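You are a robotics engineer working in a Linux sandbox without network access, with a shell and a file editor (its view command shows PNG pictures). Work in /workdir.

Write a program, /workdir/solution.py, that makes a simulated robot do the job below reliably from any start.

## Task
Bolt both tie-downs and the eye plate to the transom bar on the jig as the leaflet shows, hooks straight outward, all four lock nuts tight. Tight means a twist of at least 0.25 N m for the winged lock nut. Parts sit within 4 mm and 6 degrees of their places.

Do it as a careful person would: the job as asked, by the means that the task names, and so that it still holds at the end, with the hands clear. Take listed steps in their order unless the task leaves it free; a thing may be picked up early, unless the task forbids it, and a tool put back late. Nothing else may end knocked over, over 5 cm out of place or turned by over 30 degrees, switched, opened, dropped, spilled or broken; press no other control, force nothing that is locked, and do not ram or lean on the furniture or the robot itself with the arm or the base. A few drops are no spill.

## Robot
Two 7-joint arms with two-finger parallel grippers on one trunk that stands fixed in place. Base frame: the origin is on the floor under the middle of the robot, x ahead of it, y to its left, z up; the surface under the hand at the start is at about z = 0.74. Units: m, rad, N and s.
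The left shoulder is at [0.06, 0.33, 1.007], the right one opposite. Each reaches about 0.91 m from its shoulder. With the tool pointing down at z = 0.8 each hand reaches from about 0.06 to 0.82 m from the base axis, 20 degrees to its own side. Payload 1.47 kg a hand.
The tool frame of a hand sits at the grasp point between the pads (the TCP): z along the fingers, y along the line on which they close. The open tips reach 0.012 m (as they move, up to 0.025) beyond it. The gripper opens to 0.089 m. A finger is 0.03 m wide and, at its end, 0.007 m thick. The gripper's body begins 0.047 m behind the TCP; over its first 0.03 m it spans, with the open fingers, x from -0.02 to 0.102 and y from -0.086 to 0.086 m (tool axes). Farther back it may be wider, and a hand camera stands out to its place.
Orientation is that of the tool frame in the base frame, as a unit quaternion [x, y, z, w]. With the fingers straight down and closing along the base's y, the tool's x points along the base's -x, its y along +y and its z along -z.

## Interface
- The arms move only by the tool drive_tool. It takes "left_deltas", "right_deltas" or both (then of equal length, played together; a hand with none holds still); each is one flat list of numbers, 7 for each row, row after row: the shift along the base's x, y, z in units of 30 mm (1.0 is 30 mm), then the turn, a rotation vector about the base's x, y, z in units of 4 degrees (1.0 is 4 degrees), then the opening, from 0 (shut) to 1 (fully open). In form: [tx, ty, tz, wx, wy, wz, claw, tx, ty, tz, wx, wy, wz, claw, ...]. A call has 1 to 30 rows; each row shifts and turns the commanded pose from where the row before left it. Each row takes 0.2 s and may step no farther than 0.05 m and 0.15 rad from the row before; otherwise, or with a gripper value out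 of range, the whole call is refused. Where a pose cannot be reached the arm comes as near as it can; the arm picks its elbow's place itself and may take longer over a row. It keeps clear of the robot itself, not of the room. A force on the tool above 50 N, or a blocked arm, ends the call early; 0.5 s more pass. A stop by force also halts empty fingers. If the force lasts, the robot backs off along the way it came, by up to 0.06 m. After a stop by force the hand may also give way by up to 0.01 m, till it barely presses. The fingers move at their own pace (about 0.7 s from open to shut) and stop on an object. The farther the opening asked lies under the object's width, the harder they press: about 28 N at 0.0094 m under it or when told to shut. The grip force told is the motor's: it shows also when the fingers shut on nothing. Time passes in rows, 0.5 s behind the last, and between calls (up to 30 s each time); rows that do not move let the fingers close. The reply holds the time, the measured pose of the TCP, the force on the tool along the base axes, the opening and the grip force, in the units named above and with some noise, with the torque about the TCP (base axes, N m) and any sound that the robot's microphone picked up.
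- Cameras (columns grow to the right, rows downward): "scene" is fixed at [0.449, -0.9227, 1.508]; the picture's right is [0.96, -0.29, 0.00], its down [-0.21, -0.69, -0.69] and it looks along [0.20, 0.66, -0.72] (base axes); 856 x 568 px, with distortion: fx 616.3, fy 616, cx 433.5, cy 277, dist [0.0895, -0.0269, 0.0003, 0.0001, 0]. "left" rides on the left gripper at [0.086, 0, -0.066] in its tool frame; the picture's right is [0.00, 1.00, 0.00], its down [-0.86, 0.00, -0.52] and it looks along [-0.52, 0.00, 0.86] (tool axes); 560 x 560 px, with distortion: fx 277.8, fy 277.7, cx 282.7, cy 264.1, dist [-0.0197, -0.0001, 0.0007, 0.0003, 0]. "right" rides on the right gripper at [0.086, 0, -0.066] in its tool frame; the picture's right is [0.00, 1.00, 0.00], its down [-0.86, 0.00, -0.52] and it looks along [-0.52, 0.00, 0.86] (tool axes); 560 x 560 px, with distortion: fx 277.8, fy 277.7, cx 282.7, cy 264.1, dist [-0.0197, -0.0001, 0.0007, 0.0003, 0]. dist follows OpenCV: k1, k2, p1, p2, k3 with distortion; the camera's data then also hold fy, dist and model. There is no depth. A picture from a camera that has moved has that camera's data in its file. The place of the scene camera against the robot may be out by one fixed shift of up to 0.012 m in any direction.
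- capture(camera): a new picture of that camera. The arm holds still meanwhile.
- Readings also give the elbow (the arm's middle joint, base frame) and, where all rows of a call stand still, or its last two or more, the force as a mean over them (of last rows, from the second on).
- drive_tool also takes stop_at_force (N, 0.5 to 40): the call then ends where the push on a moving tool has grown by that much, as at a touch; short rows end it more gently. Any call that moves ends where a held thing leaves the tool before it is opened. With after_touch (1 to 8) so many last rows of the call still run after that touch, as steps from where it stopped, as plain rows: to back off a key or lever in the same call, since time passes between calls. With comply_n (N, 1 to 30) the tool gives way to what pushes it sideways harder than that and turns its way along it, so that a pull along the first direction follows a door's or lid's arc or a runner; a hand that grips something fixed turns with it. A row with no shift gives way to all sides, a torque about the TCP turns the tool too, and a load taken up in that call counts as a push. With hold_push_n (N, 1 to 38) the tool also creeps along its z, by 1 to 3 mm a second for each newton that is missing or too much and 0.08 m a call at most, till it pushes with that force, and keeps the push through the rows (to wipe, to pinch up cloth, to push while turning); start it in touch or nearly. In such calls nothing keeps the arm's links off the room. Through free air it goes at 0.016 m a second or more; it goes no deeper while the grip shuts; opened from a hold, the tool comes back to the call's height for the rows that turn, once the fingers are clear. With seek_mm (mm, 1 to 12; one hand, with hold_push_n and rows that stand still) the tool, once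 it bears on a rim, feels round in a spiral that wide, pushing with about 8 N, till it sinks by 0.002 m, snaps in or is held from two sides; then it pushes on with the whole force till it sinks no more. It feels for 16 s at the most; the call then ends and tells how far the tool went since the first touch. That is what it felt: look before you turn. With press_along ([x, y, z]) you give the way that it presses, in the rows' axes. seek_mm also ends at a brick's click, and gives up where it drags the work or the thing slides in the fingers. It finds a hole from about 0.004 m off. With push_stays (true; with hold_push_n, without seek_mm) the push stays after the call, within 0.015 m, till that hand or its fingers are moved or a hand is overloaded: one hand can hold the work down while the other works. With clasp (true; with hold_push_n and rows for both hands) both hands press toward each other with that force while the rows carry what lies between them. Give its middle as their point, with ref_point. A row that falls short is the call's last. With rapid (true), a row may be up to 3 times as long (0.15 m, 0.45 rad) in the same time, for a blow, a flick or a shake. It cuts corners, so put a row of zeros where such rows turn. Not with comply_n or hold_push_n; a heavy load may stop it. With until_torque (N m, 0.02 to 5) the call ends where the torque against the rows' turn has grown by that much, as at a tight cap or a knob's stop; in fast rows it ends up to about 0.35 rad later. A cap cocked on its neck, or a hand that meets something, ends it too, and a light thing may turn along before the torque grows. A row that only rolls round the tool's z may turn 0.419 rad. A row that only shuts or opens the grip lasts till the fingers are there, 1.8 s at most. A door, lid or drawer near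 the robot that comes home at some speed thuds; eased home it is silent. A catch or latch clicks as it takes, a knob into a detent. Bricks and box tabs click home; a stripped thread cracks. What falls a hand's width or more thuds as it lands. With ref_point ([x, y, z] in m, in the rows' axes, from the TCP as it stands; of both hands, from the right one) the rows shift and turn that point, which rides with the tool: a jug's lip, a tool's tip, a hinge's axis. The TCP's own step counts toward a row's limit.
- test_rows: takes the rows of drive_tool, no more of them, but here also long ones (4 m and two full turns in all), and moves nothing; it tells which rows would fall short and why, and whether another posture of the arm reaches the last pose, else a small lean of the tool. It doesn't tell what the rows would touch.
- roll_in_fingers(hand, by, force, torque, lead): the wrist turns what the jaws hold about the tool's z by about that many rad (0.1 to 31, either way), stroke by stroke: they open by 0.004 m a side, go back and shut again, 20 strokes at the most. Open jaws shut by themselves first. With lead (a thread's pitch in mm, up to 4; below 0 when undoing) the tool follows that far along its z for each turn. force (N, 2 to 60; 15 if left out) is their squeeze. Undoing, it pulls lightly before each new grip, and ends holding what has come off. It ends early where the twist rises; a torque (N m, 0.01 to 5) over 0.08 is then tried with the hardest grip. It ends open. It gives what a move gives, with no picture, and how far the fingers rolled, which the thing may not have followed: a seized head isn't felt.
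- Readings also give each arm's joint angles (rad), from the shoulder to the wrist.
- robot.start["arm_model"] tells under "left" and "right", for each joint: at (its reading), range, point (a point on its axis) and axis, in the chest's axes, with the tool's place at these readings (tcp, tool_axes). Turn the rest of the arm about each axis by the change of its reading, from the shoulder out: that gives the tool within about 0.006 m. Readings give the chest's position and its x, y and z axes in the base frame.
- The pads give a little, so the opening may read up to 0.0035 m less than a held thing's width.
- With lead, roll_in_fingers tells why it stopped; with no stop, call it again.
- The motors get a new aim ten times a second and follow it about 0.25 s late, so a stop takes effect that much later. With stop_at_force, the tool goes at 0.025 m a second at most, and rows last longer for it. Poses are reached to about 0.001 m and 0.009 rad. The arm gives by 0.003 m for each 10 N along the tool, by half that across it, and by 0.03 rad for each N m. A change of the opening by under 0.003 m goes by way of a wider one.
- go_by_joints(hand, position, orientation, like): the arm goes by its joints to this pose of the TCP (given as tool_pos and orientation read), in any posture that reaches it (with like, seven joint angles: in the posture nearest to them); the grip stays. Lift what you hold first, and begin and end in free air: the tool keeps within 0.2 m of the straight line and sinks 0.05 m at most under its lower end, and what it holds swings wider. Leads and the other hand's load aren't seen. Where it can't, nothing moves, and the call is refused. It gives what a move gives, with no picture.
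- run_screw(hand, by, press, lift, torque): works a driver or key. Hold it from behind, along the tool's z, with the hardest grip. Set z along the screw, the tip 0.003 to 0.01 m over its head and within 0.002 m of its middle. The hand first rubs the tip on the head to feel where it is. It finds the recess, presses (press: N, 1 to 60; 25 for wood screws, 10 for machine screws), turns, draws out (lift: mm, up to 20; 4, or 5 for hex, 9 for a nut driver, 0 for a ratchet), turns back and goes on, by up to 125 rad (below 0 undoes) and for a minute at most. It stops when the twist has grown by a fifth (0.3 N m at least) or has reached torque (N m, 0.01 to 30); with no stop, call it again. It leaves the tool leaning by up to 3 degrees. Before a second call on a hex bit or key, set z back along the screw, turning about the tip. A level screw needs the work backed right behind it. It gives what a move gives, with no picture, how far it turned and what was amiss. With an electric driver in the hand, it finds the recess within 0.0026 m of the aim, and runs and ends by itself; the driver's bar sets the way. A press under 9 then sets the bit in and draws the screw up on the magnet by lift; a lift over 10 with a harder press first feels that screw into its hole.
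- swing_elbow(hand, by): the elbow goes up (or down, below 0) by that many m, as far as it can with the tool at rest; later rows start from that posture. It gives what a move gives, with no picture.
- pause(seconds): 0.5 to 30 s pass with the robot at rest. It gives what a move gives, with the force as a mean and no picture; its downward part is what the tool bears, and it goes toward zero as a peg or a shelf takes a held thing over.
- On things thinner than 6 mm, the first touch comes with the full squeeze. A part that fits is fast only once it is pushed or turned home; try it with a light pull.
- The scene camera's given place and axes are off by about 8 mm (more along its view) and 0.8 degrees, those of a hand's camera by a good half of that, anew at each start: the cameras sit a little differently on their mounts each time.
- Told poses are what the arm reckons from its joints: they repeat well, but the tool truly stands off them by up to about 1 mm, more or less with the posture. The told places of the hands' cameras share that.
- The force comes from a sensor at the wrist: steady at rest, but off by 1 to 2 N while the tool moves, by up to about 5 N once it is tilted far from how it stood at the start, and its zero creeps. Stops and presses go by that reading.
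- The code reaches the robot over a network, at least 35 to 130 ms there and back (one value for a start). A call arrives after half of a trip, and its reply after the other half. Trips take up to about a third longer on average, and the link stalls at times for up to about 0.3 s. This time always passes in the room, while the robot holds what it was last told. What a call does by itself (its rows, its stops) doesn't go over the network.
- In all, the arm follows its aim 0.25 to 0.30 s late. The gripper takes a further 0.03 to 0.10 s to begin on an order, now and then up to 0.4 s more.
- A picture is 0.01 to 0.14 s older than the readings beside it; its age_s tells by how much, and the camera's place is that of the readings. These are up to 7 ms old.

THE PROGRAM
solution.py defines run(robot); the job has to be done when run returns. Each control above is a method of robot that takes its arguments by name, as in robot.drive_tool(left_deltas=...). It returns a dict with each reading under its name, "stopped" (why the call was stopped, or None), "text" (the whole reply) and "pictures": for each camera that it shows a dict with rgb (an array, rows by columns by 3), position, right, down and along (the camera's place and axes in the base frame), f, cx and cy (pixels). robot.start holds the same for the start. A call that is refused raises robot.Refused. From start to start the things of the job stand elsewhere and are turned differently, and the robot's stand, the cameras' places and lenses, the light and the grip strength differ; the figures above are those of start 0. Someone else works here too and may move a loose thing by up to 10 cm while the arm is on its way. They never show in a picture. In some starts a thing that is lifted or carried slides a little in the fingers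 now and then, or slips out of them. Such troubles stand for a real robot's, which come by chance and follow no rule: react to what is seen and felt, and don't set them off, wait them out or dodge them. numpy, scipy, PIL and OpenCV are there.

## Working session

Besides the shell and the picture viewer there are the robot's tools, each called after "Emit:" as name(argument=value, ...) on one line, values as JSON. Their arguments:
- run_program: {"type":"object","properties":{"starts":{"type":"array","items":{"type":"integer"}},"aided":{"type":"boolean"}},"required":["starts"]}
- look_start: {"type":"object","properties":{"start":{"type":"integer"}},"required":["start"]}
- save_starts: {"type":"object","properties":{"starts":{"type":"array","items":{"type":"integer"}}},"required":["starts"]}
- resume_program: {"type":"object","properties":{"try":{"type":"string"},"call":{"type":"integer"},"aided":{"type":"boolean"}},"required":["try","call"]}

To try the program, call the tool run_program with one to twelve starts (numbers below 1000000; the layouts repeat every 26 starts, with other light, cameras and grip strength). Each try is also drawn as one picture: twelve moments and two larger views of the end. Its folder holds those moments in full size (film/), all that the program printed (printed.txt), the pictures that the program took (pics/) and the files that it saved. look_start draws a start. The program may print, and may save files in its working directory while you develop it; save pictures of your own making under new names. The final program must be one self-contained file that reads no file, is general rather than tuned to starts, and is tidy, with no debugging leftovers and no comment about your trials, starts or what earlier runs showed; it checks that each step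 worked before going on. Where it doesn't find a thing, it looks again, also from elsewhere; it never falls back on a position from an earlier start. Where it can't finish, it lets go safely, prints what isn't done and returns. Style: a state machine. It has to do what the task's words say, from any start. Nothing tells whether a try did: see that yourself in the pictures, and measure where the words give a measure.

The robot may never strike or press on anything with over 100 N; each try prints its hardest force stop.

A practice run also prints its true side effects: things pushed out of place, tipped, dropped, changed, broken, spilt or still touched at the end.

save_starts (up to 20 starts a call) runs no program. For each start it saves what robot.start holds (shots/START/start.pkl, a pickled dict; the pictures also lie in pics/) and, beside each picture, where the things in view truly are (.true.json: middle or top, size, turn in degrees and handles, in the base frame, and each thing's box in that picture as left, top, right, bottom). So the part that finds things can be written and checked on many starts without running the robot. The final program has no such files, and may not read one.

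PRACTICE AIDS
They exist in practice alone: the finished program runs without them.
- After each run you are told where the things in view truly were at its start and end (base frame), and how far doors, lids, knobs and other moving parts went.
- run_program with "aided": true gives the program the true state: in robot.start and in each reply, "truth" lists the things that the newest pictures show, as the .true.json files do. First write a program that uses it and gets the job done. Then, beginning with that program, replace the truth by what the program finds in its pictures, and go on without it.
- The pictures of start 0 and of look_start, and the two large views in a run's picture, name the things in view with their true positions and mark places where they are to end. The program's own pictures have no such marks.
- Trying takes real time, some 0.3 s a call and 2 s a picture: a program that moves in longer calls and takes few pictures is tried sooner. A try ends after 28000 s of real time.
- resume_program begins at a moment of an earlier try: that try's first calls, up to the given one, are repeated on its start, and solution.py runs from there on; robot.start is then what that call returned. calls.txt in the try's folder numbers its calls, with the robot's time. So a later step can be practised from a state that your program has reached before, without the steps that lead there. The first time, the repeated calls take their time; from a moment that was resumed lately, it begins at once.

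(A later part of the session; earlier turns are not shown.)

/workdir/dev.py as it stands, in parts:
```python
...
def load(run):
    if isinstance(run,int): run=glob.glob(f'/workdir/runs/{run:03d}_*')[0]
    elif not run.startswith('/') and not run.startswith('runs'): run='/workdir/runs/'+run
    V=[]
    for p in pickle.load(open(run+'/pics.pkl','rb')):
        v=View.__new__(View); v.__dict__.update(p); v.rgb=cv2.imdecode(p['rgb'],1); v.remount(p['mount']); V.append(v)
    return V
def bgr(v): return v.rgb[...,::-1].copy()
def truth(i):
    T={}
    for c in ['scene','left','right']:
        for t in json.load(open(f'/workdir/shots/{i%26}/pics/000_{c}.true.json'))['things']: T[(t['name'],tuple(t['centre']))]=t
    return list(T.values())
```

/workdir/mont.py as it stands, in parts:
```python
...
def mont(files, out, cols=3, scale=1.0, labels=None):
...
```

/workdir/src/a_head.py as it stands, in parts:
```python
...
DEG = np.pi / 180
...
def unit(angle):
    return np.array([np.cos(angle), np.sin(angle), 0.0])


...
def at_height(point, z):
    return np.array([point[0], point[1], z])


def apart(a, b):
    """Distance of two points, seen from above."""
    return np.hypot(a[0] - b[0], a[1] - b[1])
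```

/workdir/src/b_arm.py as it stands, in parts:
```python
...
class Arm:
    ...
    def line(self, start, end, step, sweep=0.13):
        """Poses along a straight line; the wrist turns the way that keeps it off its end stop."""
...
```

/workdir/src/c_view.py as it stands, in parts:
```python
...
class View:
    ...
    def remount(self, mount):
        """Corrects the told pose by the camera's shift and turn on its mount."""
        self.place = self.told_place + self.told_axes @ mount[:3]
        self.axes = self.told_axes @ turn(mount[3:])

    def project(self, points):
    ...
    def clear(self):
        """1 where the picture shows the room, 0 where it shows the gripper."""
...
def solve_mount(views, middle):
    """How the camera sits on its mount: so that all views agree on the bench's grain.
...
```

```bash
cd /workdir; cat src/c_view.py src/dbg.py exp4.py dev.py mont.py geo.py
```

```text
# ---------------------------------------------------------------- pictures


class View:
    """A picture of a hand's camera with its geometry."""

    def __init__(self, picture, mount, tool, tool_axes, width):
        self.rgb = picture["rgb"]
        self.lens = np.array([[picture["f"], 0, picture["cx"]],
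                              [0, picture.get("fy", picture["f"]), picture["cy"]], [0, 0, 1.0]])
        self.dist = np.array(picture.get("dist", np.zeros(5)), float)
        told = np.array([picture["right"], picture["down"], picture["along"]]).T
        self.told_axes = Rotation.from_matrix(told).as_matrix()
        self.told_place = np.array(picture["position"], float)
        self.tool, self.tool_axes, self.width = tool, tool_axes, width
        self.remount(mount)

    def remount(self, mount):
        """Corrects the told pose by the camera's shift and turn on its mount."""
        self.place = self.told_place + self.told_axes @ mount[:3]
        self.axes = self.told_axes @ turn(mount[3:])

    def project(self, points):
        local = (np.asarray(points) - self.place) @ self.axes
        depth = np.maximum(local[..., 2], 1e-3)
        x, y = local[..., 0] / depth, local[..., 1] / depth
        r2 = np.minimum(x * x + y * y, 4.0)
        k1, k2, p1, p2, k3 = self.dist
        gain = 1 + r2 * (k1 + r2 * (k2 + r2 * k3))
        u = x * gain + 2 * p1 * x * y + p2 * (r2 + 2 * x * x)
        v = y * gain + p1 * (r2 + 2 * y * y) + 2 * p2 * x * y
        return np.stack([u * self.lens[0, 0] + self.lens[0, 2], v * self.lens[1, 1] + self.lens[1, 2]], -1)

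    def on_level(self, pixels, z):
        """Where the rays of these pixels meet the level z."""
        flat = cv2.undistortPoints(np.asarray(pixels, float).reshape(-1, 1, 2), self.lens, self.dist)[:, 0]
        rays = np.c_[flat, np.ones(len(flat))] @ self.axes.T
        return self.place + rays * ((z - self.place[2]) / rays[:, 2])[:, None]

    @cached_property
    def clear(self):
        """1 where the picture shows the room, 0 where it shows the gripper."""
        mask = np.zeros(self.rgb.shape[:2], np.uint8)
        mask[3:-3, 3:-3] = 1
        gap, tip = self.width / 2, tip_reach(self.width)
        pieces = [[(gap - 0.001, tip + 0.001), (gap + 0.008, tip + 0.001), (gap - 0.001, tip - 0.06),
                   (gap + 0.008, tip - 0.06)],
                  [(gap, tip - 0.016), (gap + 0.014, tip - 0.016), (gap, tip - 0.06), (gap + 0.03, tip - 0.045)],
                  [(gap, tip - 0.05), (gap + 0.032, tip - 0.043), (0.0, -0.09), (0.07, -0.08)]]
        solids = [[(x, side * y, z) for x in (-0.018, 0.018) for y, z in piece]
                  for piece in pieces for side in (-1, 1)]
        solids.append([(x, y, z) for x in (-0.03, 0.037) for y in (-0.05, 0.05) for z in (-0.085, -0.045)])
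        for solid in solids:
            corners = self.project(self.tool + np.array(solid) @ self.tool_axes.T)
            cv2.fillConvexPoly(mask, cv2.convexHull(np.clip(corners, -5000, 5000).astype(np.int32)), 0)
        return cv2.erode(mask, np.ones((5, 5), np.uint8))

    def from_above(self, image, corner, shape, pitch, z):
        """The image laid on the level z (rows along x, columns along y), and where it is valid."""
        x, y = np.meshgrid(np.arange(shape[0]) * pitch, np.arange(shape[1]) * pitch, indexing="ij")
        pixels = self.project(np.stack([x + corner[0], y + corner[1], np.full(shape, z)], -1)).astype(np.float32)
        return (cv2.remap(image, pixels, None, cv2.INTER_LINEAR),
                cv2.remap(self.clear, pixels, None, cv2.INTER_NEAREST))


def bench_matches(views, middle, search):
    """Pairs of pixels that show the same spot of the bench's grain, for each pair of views."""
    pitch, half, size = MM, 14, 360
    corner = np.asarray(middle[:2]) - size * pitch / 2
    grains, valids = [], []
    for view in views:
        light = np.log(view.rgb.astype(np.float32).mean(2) + 10)
        flat, valid = view.from_above(light, corner, (size, size), pitch, TABLE)
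        grain = cv2.GaussianBlur(flat, None, 1.2) - cv2.GaussianBlur(flat, None, 4)
        plain = (np.abs(grain) < 0.07).astype(np.uint8) & valid
        grains.append(np.clip(grain, -0.03, 0.03))
        valids.append(cv2.erode(plain, np.ones((2 * half + 3, 2 * half + 3), np.uint8)))
    matches = []
    spots = range(half + search, size - half - search, 16)
    for first, second in combinations(range(len(views)), 2):
        pairs = []
        for i, j in product(spots, spots):
            if not (valids[first][i, j] and valids[second][i, j]):
                continue
            wide = half + search
            score = cv2.matchTemplate(grains[second][i - wide:i + wide + 1, j - wide:j + wide + 1],
                                      grains[first][i - half:i + half + 1, j - half:j + half + 1],
                                      cv2.TM_CCOEFF_NORMED)
            a, b = np.unravel_index(score.argmax(), score.shape)
            if score[a, b] > 0.6 and 0 < min(a, b) and max(a, b) < 2 * search:
                pairs.append([(i, j), (i + a - search + crest(*score[a - 1:a + 2, b]),
                                       j + b - search + crest(*score[a, b - 1:b + 2]))])
        if len(pairs) >= 5:
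            spots_seen = np.dstack([corner + np.array(pairs) * pitch, np.full((len(pairs), 2), TABLE)])
            matches.append((views[first], views[first].project(spots_seen[:, 0]),
                            views[second], views[second].project(spots_seen[:, 1])))
    return matches


def crest(before, at, after):
    """Where the parabola through three samples peaks, in steps from the middle one."""
    return np.clip(0.5 * (before - after) / np.minimum(before - 2 * at + after, -1e-9), -1, 1)


def solve_mount(views, middle):
    """How the camera sits on its mount: so that all views agree on the bench's grain.

    Returns the mount and how many matches it explains.
    """
    scale = np.array([5 * MM] * 3 + [0.5 * DEG] * 3)
    mount, matches = np.zeros(6), []

    def misses(trial, matches):
        for view in views:
            view.remount(trial)
        return [(a.on_level(in_a, TABLE) - b.on_level(in_b, TABLE))[:, :2] / MM for a, in_a, b, in_b in matches]

    def residuals(trial, matches):
        weighted = [miss.ravel() * 0.25 / (match[0].place[2] - TABLE)
                    for miss, match in zip(misses(trial, matches), matches)]
        return np.concatenate(weighted + [0.3 * trial / scale])

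    for search, softness in ((26, 3.0), (8, 1.0), (4, 0.6)):
        misses(mount, matches)
        matches = bench_matches(views, middle, search)
        mount = least_squares(residuals, mount, args=(matches,), loss="cauchy", f_scale=softness, x_scale=scale).x
        agreeing = sum(int((np.hypot(*miss.T) < 1.5).sum()) for miss in misses(mount, matches))
        if DEBUG and search==4: print([(len(m),np.round(np.median(m,0),1).tolist()) for m in misses(mount,matches)])
    return mount, agreeing


import pickle, time
PICS=[]
T0=time.time()
_picture=Arm.picture
def _pic(self):
    v=_picture(self); v.side=self.side; v.tag=TAG[0]; v.t=self.link.now['time_s']; v.q=self.reading('joint angles')
    PICS.append({k:getattr(v,k) for k in ['rgb','lens','dist','told_axes','told_place','tool','tool_axes','width','side','tag','t','q']}|{'mount':self.mount.copy()})
    return v
Arm.picture=_pic
TAG=['']
def save():
    L=[dict(p,rgb=cv2.imencode('.png',p['rgb'])[1]) for p in PICS]
    pickle.dump(L,open('pics.pkl','wb'))
def run(robot):
    link=Link(robot); arms=[Arm(link,'left'),Arm(link,'right')]
    def park(a): return np.array([0.42,a.sign*0.47,1.02]),attitude(a.sign*0.3,0.2)
    for a in arms: a.go_by_joints(*park(a))
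    for a in arms:
        TAG[0]='survey'
        ys=[0.42,0.17] if a.sign>0 else [-0.55,-0.31,-0.07]
        for y in ys:
            R=attitude(0,31*DEG); a.move((np.array([0.61,y,1.15])-R@CAMERA_PLACE,R),rest=2); a.picture()
        TAG[0]='cal'
        c=np.array([0.66,a.sign*0.27,TABLE])
        for hd,tilt in [(0,35),(80,0),(0,0),(-80,0)]:
            R=attitude(hd*DEG,tilt*DEG)
            p=c-R@CAMERA_AXIS*0.25-R@CAMERA_PLACE
            a.move((p,R),rest=3); a.picture()
        TAG[0]='fing'
        R=attitude(0,35*DEG); a.opening=0.03; a.move((c+[0,0,0.2],R),rest=3); a.picture()
        a.opening=FULL_OPENING
        a.move(park(a))
    save(); print('real',round(time.time()-T0),'sim',link.now['time_s'], time.strftime('%X'))
import glob, pickle, json, sys, time, os
DEBUG=False
for f in sorted(glob.glob('/workdir/src/[a-z]_*.py')): exec(compile(open(f).read(),f,'exec'))
from mont import mont
np.set_printoptions(precision=4,suppress=True,linewidth=170)
def load(run):
    if isinstance(run,int): run=glob.glob(f'/workdir/runs/{run:03d}_*')[0]
    elif not run.startswith('/') and not run.startswith('runs'): run='/workdir/runs/'+run
    V=[]
    for p in pickle.load(open(run+'/pics.pkl','rb')):
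        v=View.__new__(View); v.__dict__.update(p); v.rgb=cv2.imdecode(p['rgb'],1); v.remount(p['mount']); V.append(v)
    return V
def bgr(v): return v.rgb[...,::-1].copy()
def truth(i):
    T={}
    for c in ['scene','left','right']:
        for t in json.load(open(f'/workdir/shots/{i%26}/pics/000_{c}.true.json'))['things']: T[(t['name'],tuple(t['centre']))]=t
    return list(T.values())
import sys, cv2, numpy as np
def mont(files, out, cols=3, scale=1.0, labels=None):
    ims=[cv2.imread(f) if isinstance(f,str) else f for f in files]
    ims=[cv2.resize(i,None,fx=scale,fy=scale,interpolation=cv2.INTER_AREA if scale<1 else cv2.INTER_CUBIC) for i in ims]
    h=max(i.shape[0] for i in ims); w=max(i.shape[1] for i in ims)
    rows=(len(ims)+cols-1)//cols
    M=np.zeros((rows*h,cols*w,3),np.uint8)
    for k,i in enumerate(ims):
        if labels: cv2.putText(i,str(labels[k]),(5,20),0,0.6,(0,255,255),2)
        M[k//cols*h:k//cols*h+i.shape[0],k%cols*w:k%cols*w+i.shape[1]]=i
    cv2.imwrite(out,M)
if __name__=='__main__':
    out=sys.argv[1]; cols=int(sys.argv[2]); sc=float(sys.argv[3]); f=sys.argv[4:]
    mont(f,out,cols,sc,[x.split('/')[-1][:-4] for x in f])
exec(open('lib0.py').read()); exec(open('kin0.py').read())
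from scipy.optimize import least_squares
from scipy.sparse import lil_matrix
from mont import mont
np.set_printoptions(precision=4,suppress=True,linewidth=160)
class View:
    def __init__(s,p,cal=None):
        s.p=p; s.rgb=p['rgb']; s.gray=cv2.cvtColor(s.rgb,cv2.COLOR_RGB2GRAY)
        s.K=np.array([[p['f'],0,p['cx']],[0,p['fy'],p['cy']],[0,0,1]]); s.dist=np.array(p['dist'],float)
        s.R0=Rot.from_matrix(np.array([p['right'],p['down'],p['along']]).T).as_matrix(); s.c0=np.array(p['position'])
        s.set(np.zeros(6) if cal is None else cal)
    def set(s,cal):
        s.R=s.R0@cv2.Rodrigues(np.array(cal[3:6]))[0]; s.c=s.c0+s.R0@cal[:3]
    def proj(s,P):
        P=np.asarray(P,float); Q=(P-s.c)@s.R; z=np.maximum(Q[...,2],1e-3); x=Q[...,0]/z; y=Q[...,1]/z
        r2=np.minimum(x*x+y*y,4); k1,k2,p1,p2,k3=s.dist; g=1+k1*r2+k2*r2*r2+k3*r2**3
        xd=x*g+2*p1*x*y+p2*(r2+2*x*x); yd=y*g+p1*(r2+2*y*y)+2*p2*x*y
        return np.stack([xd*s.K[0,0]+s.K[0,2],yd*s.K[1,1]+s.K[1,2]],-1)
    def ray(s,uv):
        n=cv2.undistortPoints(np.asarray(uv,float).reshape(-1,1,2),s.K,s.dist).reshape(-1,2)
        return np.c_[n,np.ones(len(n))]@s.R.T
    def plane(s,uv,z):
        d=s.ray(uv); return s.c+d*((z-s.c[2])/d[:,2])[:,None]
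    def ortho(s,o,ex,ey,w,h,res,img=None):
        u,v=np.meshgrid((np.arange(w)-(w-1)/2)*res,(np.arange(h)-(h-1)/2)*res)
        uv=s.proj(np.array(o)+u[...,None]*np.array(ex)+v[...,None]*np.array(ey)).astype(np.float32)
        return cv2.remap(s.rgb if img is None else img,uv[...,0],uv[...,1],cv2.INTER_CUBIC)
def tracks(V):
    sift=cv2.SIFT_create(contrastThreshold=0.01); F=[]
    for v in V:
        m=np.full(v.gray.shape,255,np.uint8); m[450:]=0; m[305:,:190]=0; m[305:,380:]=0
        k,d=sift.detectAndCompute(v.gray,m); F.append((np.array([x.pt for x in k]),d))
    M=[]
    for i in range(len(V)):
        for j in range(i):
            ms=cv2.BFMatcher().knnMatch(F[i][1],F[j][1],k=2)
            g=[a for a,b in ms if a.distance<0.7*b.distance]
            if not g: continue
            a=F[i][0][[x.queryIdx for x in g]]; b=F[j][0][[x.trainIdx for x in g]]
            A=V[i].plane(a,0.74); B=V[j].plane(b,0.74); ok=(np.linalg.norm(A-B,axis=1)<0.012)&(A[:,0]>0.5)&(A[:,0]<0.92)
            if ok.sum()>5: M.append((i,j,a[ok],b[ok]))
    return M
def calib(V,M,free_z=True):
    def res(x):
        for v in V: v.set(x[:6])
        return np.concatenate([(V[i].plane(a,0.74+x[6]*free_z)-V[j].plane(b,0.74+x[6]*free_z))[:,:2].ravel() for i,j,a,b in M])*1000
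    r=least_squares(res,np.zeros(7),loss='cauchy',f_scale=0.5,x_scale=[.001]*3+[.005]*3+[.001])
    e=res(r.x); return r.x,e
def circle(x,y,z,r,n=32):
    a=np.arange(n)*2*np.pi/n; N=np.c_[np.cos(a),np.sin(a),0*a]
    return np.array([x,y,z])+r*N,N
def poly(c,z,step=0.003,trim=0.0):
    P=[];N=[]
    c=np.array(c,float)
    for a,b in zip(c,np.roll(c,-1,0)):
        L=np.linalg.norm(b-a); d=(b-a)/L
        for t in np.linspace(trim+0.15*min(L,0.01),L-trim-0.15*min(L,0.01),8):
            P.append([*(a+d*t),z]); N.append([d[1],-d[0],0])
    return np.array(P),np.array(N)
def edges(v,P,N,reach,sign=0):
    uv=v.proj(P); T=np.cross([0,0,1],N); t=v.proj(P+T*1e-3)-uv; n=np.c_[t[:,1],-t[:,0]]; n/=np.linalg.norm(n,axis=1)[:,None]+1e-9
    n*=np.sign(((v.proj(P+N*1e-3)-uv)*n).sum(1))[:,None]
    s=np.arange(-reach-1,reach+1.01,0.5); g=(uv[:,None]+s[None,:,None]*n[:,None]).astype(np.float32)
    if not hasattr(v,'lin'): v.lin=(v.rgb.astype(np.float32)/255)**1.0
    pr=cv2.remap(v.lin,g[...,0],g[...,1],cv2.INTER_CUBIC)
    d=pr[:,2:]-pr[:,:-2]; m=np.linalg.norm(d,axis=2)
    if sign: m=m*(d.sum(2)*sign>0)
    k=m[:,1:-1].argmax(1)+1; i=np.arange(len(k)); a,b,c=m[i,k-1],m[i,k],m[i,k+1]
    off=s[1:-1][k]+0.5*np.clip(0.5*(a-c)/np.minimum(a-2*b+c,-1e-6),-1,1)
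    ok=(b>0.03)&(b>=a)&(b>=c)&(uv>8).all(1)&(uv<552).all(1)&(uv[:,1]<455)&~((uv[:,1]>305)&((uv[:,0]<190)|(uv[:,0]>378)))
    return uv+n*off[:,None],n,ok
def fit(V,model,x0,reach=(5,3,2,2),sign=0,perview=0.0006,verbose=True):
    x=np.r_[x0,np.zeros(3*len(V))]; k=len(x0)
    for r in reach:
        P,N=model(x[:k]); E=[edges(v,P+x[k+3*i:k+3*i+3],N,r,sign) for i,v in enumerate(V)]
        def res(x):
            P,N=model(x[:k])
            return np.concatenate([(((v.proj(P+x[k+3*i:k+3*i+3])-e[0])*e[1]).sum(1))[e[2]] for i,(v,e) in enumerate(zip(V,E))]+[x[k:]/perview*0.5])
        s=least_squares(res,x,loss='soft_l1' if r>2 else 'cauchy',f_scale=0.4,x_scale=1e-3); x=s.x
    if verbose: print(np.round(x[:k]*1000,2),'views',len(V),'med',round(np.median(abs(s.fun)),2),'off',np.round(x[k:].reshape(-1,3).std(0)*1000,2))
    return x[:k]
def place(P,N,x,y,a):
    R=Rz(a); return P@R.T+[x,y,0],N@R.T
```

View /workdir/start0/pics/000_scene.png

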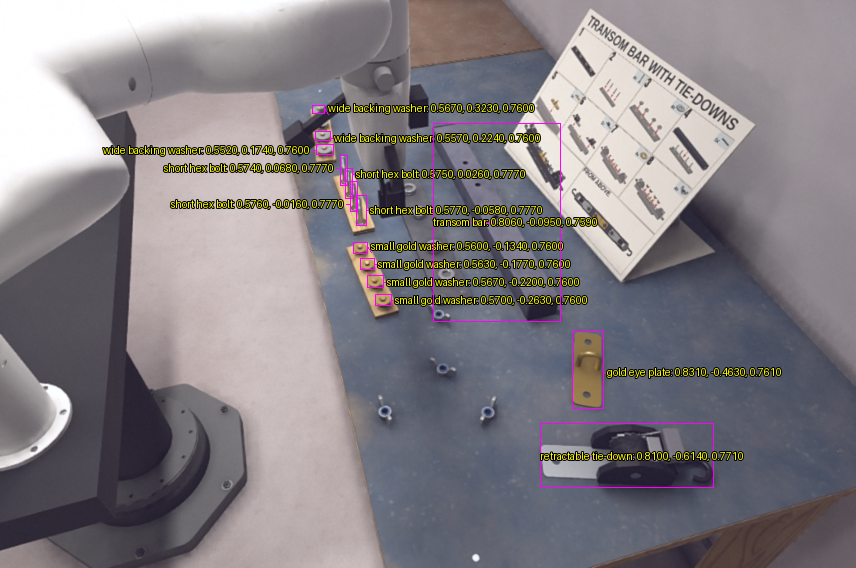

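```bash
cd /workdir; cat > t.py <<'E'
from dev import *
V=load('008_start0')
print([(v.side,v.tag) for v in V])
mont([bgr(v) for v in V if v.tag=='survey']+[bgr(V[2])],'view/a.png',3,1.0)
for t in truth(0): print(t)
E
python3 t.py; ls runs; ls view | head -50
```

```text
[('left', 'survey'), ('left', 'survey'), ('left', 'cal'), ('left', 'cal'), ('left', 'cal'), ('left', 'cal'), ('left', 'fing'), ('right', 'survey'), ('right', 'survey'), ('right', 'survey'), ('right', 'cal'), ('right', 'cal'), ('right', 'cal'), ('right', 'cal'), ('right', 'fing')]
{'name': 'short hex bolt', 'centre': [0.574, 0.068, 0.777], 'size': [0.014, 0.016, 0.063], 'yaw': -88.0, 'tilt': 0, 'foot_top_z': [0.746, 0.809], 'box': [572, 179, 587, 192]}
{'name': 'wide backing washer', 'centre': [0.567, 0.323, 0.76], 'size': [0.03, 0.032, 0.002], 'yaw': -96.0, 'tilt': 0, 'foot_top_z': [0.759, 0.761]}
{'name': 'small gold washer', 'centre': [0.56, -0.134, 0.76], 'size': [0.023, 0.024, 0.002], 'yaw': -86.0, 'tilt': 0, 'foot_top_z': [0.759, 0.761], 'box': [416, 163, 438, 184]}
{'name': 'short hex bolt', 'centre': [0.575, 0.026, 0.777], 'size': [0.014, 0.016, 0.063], 'yaw': -88.0, 'tilt': 0, 'foot_top_z': [0.746, 0.809], 'box': [540, 179, 588, 205]}
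{'name': 'wide backing washer', 'centre': [0.562, 0.273, 0.76], 'size': [0.03, 0.032, 0.002], 'yaw': -96.0, 'tilt': 0, 'foot_top_z': [0.759, 0.761]}
{'name': 'small gold washer', 'centre': [0.563, -0.177, 0.76], 'size': [0.023, 0.024, 0.002], 'yaw': -86.0, 'tilt': 0, 'foot_top_z': [0.759, 0.761], 'box': [379, 165, 400, 186]}
{'name': 'short hex bolt', 'centre': [0.576, -0.016, 0.777], 'size': [0.014, 0.016, 0.063], 'yaw': -88.0, 'tilt': 0, 'foot_top_z': [0.746, 0.809], 'box': [506, 179, 557, 205]}
{'name': 'wide backing washer', 'centre': [0.557, 0.224, 0.76], 'size': [0.03, 0.032, 0.002], 'yaw': -96.0, 'tilt': 0, 'foot_top_z': [0.759, 0.761]}
{'name': 'small gold washer', 'centre': [0.567, -0.22, 0.76], 'size': [0.023, 0.024, 0.002], 'yaw': -86.0, 'tilt': 0, 'foot_top_z': [0.759, 0.761], 'box': [342, 168, 363, 189]}
{'name': 'short hex bolt', 'centre': [0.577, -0.058, 0.777], 'size': [0.014, 0.016, 0.063], 'yaw': -88.0, 'tilt': 0, 'foot_top_z': [0.746, 0.809], 'box': [473, 180, 517, 206]}
{'name': 'wide backing washer', 'centre': [0.552, 0.174, 0.76], 'size': [0.03, 0.032, 0.002], 'yaw': -96.0, 'tilt': 0, 'foot_top_z': [0.759, 0.761]}
{'name': 'small gold washer', 'centre': [0.57, -0.263, 0.76], 'size': [0.023, 0.024, 0.002], 'yaw': -86.0, 'tilt': 0, 'foot_top_z': [0.759, 0.761], 'box': [306, 170, 326, 191]}
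{'name': 'transom bar', 'centre': [0.806, -0.095, 0.759], 'size': [0.52, 0.05, 0.038], 'yaw': -90.0, 'tilt': 0, 'foot_top_z': [0.74, 0.778], 'box': [247, 309, 585, 350]}
{'name': 'gold eye plate', 'centre': [0.831, -0.463, 0.761], 'size': [0.132, 0.04, 0.041], 'yaw': 62.0, 'tilt': 0, 'foot_top_z': [0.74, 0.781], 'box': [152, 310, 228, 351]}
{'name': 'retractable tie-down', 'centre': [0.701, 0.31, 0.771], 'size': [0.216, 0.056, 0.062], 'yaw': 71.0, 'tilt': 0, 'foot_top_z': [0.74, 0.802]}
{'name': 'retractable tie-down', 'centre': [0.81, -0.614, 0.771], 'size': [0.216, 0.056, 0.062], 'yaw': -18.0, 'tilt': 0, 'foot_top_z': [0.74, 0.802], 'box': [60, 267, 116, 373]}
003_start0
004_start24
005_start0
006_start0
007_start1
007_start24
007_start4
008_start0
008_start10
008_start11
008_start12
008_start13
008_start2
008_start3
008_start5
008_start6
008_start7
008_start8
008_start9
009_start14
009_start15
009_start16
009_start17
009_start18
009_start19
009_start20
009_start21
009_start22
009_start23
009_start25
a.png
b.png
c.png
```

View /workdir/view/a.png

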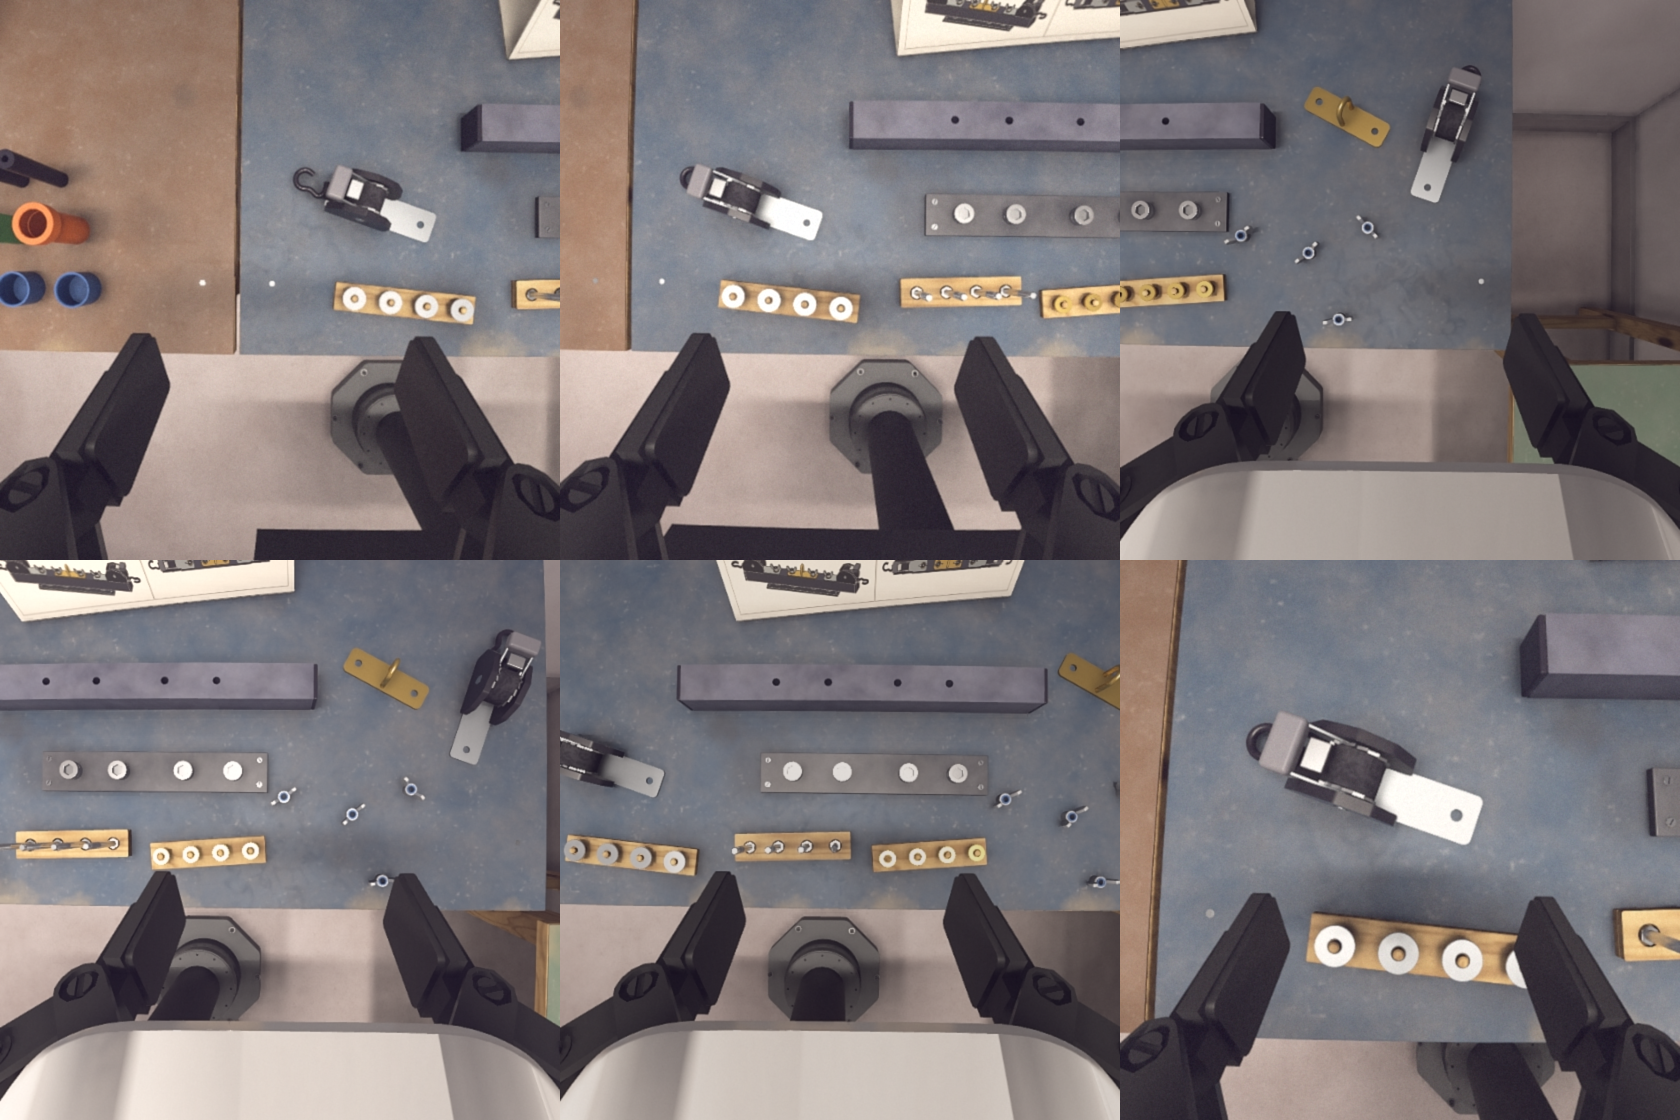

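```bash
cd /workdir; sed -i '/if DEBUG and search==4/d' src/c_view.py; cat > t.py <<'E'
from dev import *
import multiprocessing as mp
cv2.setNumThreads(1)
def job(i):
    V=load(glob.glob(f'runs/00[789]_start{i}')[0]); out={}
    for s,sg in (('left',1),('right',-1)):
        W=[v for v in V if v.side==s and v.tag in('survey','cal')]
        t=time.time(); m,n=solve_mount(W,[0.66,sg*0.27]); out[s]=m
        print(i,s,np.round(m[:3]*1000,1),np.round(m[3:]/DEG,2),n,round(time.time()-t,1),flush=True)
    return out
with mp.Pool(2) as p: R=p.map(job,range(26))
pickle.dump(R,open('mounts.pkl','wb'))
E
python3 t.py | sort -n
```

```text
0 left [ 0.5 -2.9  7. ] [-0.16 -0.2  -0.68] 861 1.5
0 right [-0.2  2.5 -7.5] [ 0.31 -0.2  -0.4 ] 1770 2.0
1 left [-2.6 -0.5  6.5] [-0.07  0.55 -0.6 ] 954 1.6
1 right [-2.  -5.6 -6.8] [-0.23  0.15 -0.19] 1582 1.9
2 left [ 2.2  3.5 -5.8] [ 0.2  -0.05  0.23] 936 1.7
2 right [-4.9  1.7 -2.9] [-0.08 -0.09  0.32] 1151 2.6
3 left [ 0.9 -1.4  0.2] [-0.27  0.58 -0.35] 888 1.7
3 right [-2.1 -3.3 -1.4] [-0.2   0.38 -0.06] 1610 1.9
4 left [-0.4 -0.4 -2.6] [-0.06  0.09  0.03] 131 1.4
4 right [-1.1  4.7  3.2] [-0.25 -0.38 -0.63] 2972 3.0
5 left [2.9 3.2 3.3] [-0.48  0.24 -0.2 ] 892 1.7
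5 right [-1.8 -4.9 -2. ] [-0.1  -0.65 -0.14] 1769 1.9
6 left [ 3.2 -2.9 -4.9] [-0.19  0.    0.01] 976 1.3
6 right [-0.9  0.4 10.8] [0.18 0.08 0.63] 426 2.1
7 left [-3.2  3.1 -7.8] [ 0.15  0.63 -0.27] 1048 1.7
7 right [-0.9  5.7 10.5] [ 0.17  0.21 -0.41] 1037 1.5
8 left [-2.6  4.1 -1.6] [-0.28  0.39 -0.01] 1528 2.0
8 right [0.7 1.9 4.3] [ 0.19 -0.05  0.28] 1500 1.8
9 left [ 1.3  1.6 -1.8] [ 0.   -0.12 -0.05] 1112 1.9
9 right [-4.7  0.9 -0.6] [-0.34  0.62 -0.21] 1902 1.9
10 left [-1.5 -1.6  0.3] [0.39 0.19 0.03] 804 2.0
10 right [-0.3 -4.7  2.3] [-0.52 -0.22 -0.24] 690 1.8
11 left [3.6 2.3 0.2] [-0.54  0.35  0.12] 2030 1.9
11 right [-1.6 -1.8 10.1] [-0.13  0.35 -0.19] 309 1.6
12 left [ 3.1 -2.5 -3.7] [ 0.07 -0.23 -0.24] 1452 1.9
12 right [-5.1  0.9 -1.6] [ 0.18 -0.7   0.54] 2415 2.5
13 left [-0.5  1.3 -6.6] [ 0.01 -0.27  0.46] 663 1.4
13 right [-0.   0.4 -5.5] [ 0.01  0.14 -0.05] 1045 1.6
14 left [ 4.5 -0.2 -6.3] [-0.3   0.07  0.08] 1328 1.5
14 right [-4.5 -0.1 -4.7] [ 0.3  -0.43  0.19] 1166 1.5
15 left [-3.  -2.  -1.4] [-0.35 -0.18  0.04] 548 1.5
15 right [-2.3  0.2  4.6] [-0.76 -0.42  0.14] 327 1.6
16 left [ 1.2  0.6 -1.1] [-0.23 -0.31 -0.31] 908 1.2
16 right [ 2.9 -3.9 -0. ] [-1.19 -0.58  0.07] 1636 2.4
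17 left [ 2.2  3.1 -2. ] [ 0.09 -0.07 -0.62] 877 1.3
17 right [-5.3 -8.9  2.2] [-0.12 -0.24  0.14] 1598 2.3
18 left [-1.1  3.6  4.3] [-0.43  0.03 -0.05] 943 2.0
18 right [-3.5 -1.7 -7.1] [-0.06  0.09  0.26] 684 1.7
19 left [ 9.  -3.3 -7.6] [-0.11 -0.18 -0.56] 2111 2.2
19 right [-1.8  2.2  6.1] [0.39 0.13 0.33] 1109 1.7
20 left [-2.2 -0.5 -0.7] [ 0.26  0.48 -0.37] 935 1.2
20 right [-0.9  1.6 -2.1] [0.56 0.21 0.37] 622 2.5
21 left [-0.1  1.5 -9.5] [-0.11 -0.28 -0.42] 1405 1.7
21 right [ 1.9  0.9 -2.7] [-0.55  0.14  0.03] 124 1.4
22 left [ 0.8 -1.3 -9.5] [-0.23  0.47  0.35] 1012 1.6
22 right [ 2.1  1.6 -1.6] [-0.76 -0.27  0.1 ] 1521 1.9
23 left [-2.4 -0.2  4. ] [-0.09 -0.45  0.05] 1877 1.9
23 right [-4.2  3.6 -1.7] [ 0.36 -0.19 -0.3 ] 1044 1.9
24 left [ 0.8  1.6 -4.3] [-0.   -0.21  0.11] 638 1.6
24 right [ 1.1 -2.7  1.4] [-0.6  -0.01 -0.07] 951 1.6
25 left [ 0.2 -3.  -6. ] [-0.06 -0.23 -0.49] 379 1.3
25 right [ 0.1  3.8 -4.1] [-0.47  0.39  0.25] 1457 1.5
```

```bash
cd /workdir; cat >> dev.py <<'E'
def survey(i,tags=('survey',)):
    M=pickle.load(open('/workdir/mounts.pkl','rb'))[i]
    V=[v for v in load(glob.glob(f'/workdir/runs/00[789]_start{i}')[0]) if v.tag in tags]
    for v in V: v.remount(M[v.side])
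    return V
def ortho(v,c,yaw,L,W,res,z):
    u,w=np.meshgrid((np.arange(int(L/res))-int(L/res)/2)*res,(np.arange(int(W/res))-int(W/res)/2)*res)
    P=at_height(c,z)+u[...,None]*unit(yaw)-w[...,None]*unit(yaw+np.pi/2)
    return cv2.remap(bgr(v),v.project(P).astype(np.float32),None,cv2.INTER_CUBIC)
def grid(im,res,step=0.01):
    h,w=im.shape[:2]; im=im.copy()
    for k in range(-30,31):
        x=int(round(w/2+k*step/res)); y=int(round(h/2+k*step/res)); l=12 if k%5==0 else 5
        cv2.line(im,(x,0),(x,l),(0,0,255),1); cv2.line(im,(0,y),(l,y),(0,0,255),1)
    return im
E
cat > t.py <<'E'
from dev import *
V=survey(0,('survey','cal'))
items=[((0.5755,0.005),-88,.7505),((0.5595,0.2485),-96,.7505),((0.565,-0.1985),-86,.7505),((0.701,0.31),71,.743),((0.831,-0.463),62,.743),((0.6856,-0.1156),90,.7475)]
ims=[]
for c,yaw,z in items:
    W=sorted([v for v in V if v.clear[tuple(np.clip(v.project(at_height(c,z))[::-1].astype(int),0,559))]],key=lambda v:np.linalg.norm(v.place-at_height(c,z))+apart(v.place,c))
    for v in W[:2]: ims.append(grid(ortho(v,c,yaw*DEG,0.26,0.08,0.00033,z),0.00033))
mont(ims,'view/a.png',2)
E
python3 t.py; grep -h -A3 "peg strip\|rack" runs/00[56]*/*.txt | head; grep -rho '"name": "[^"]*"' shots/*/pics/*.true.json | sort | uniq -c; python3 - <<'E'
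import json,glob
for f in glob.glob('/workdir/shots/*/pics/*.true.json'):
    for t in json.load(open(f))['things']:
        if 'strip' in t['name'] or 'nut' in t['name']: print(f[15:18],t['name'],t['size'],t['foot_top_z'])
E
```

```text
     78 "name": "gold eye plate"
    156 "name": "retractable tie-down"
    312 "name": "short hex bolt"
    312 "name": "small gold washer"
     78 "name": "transom bar"
    312 "name": "wide backing washer"
```

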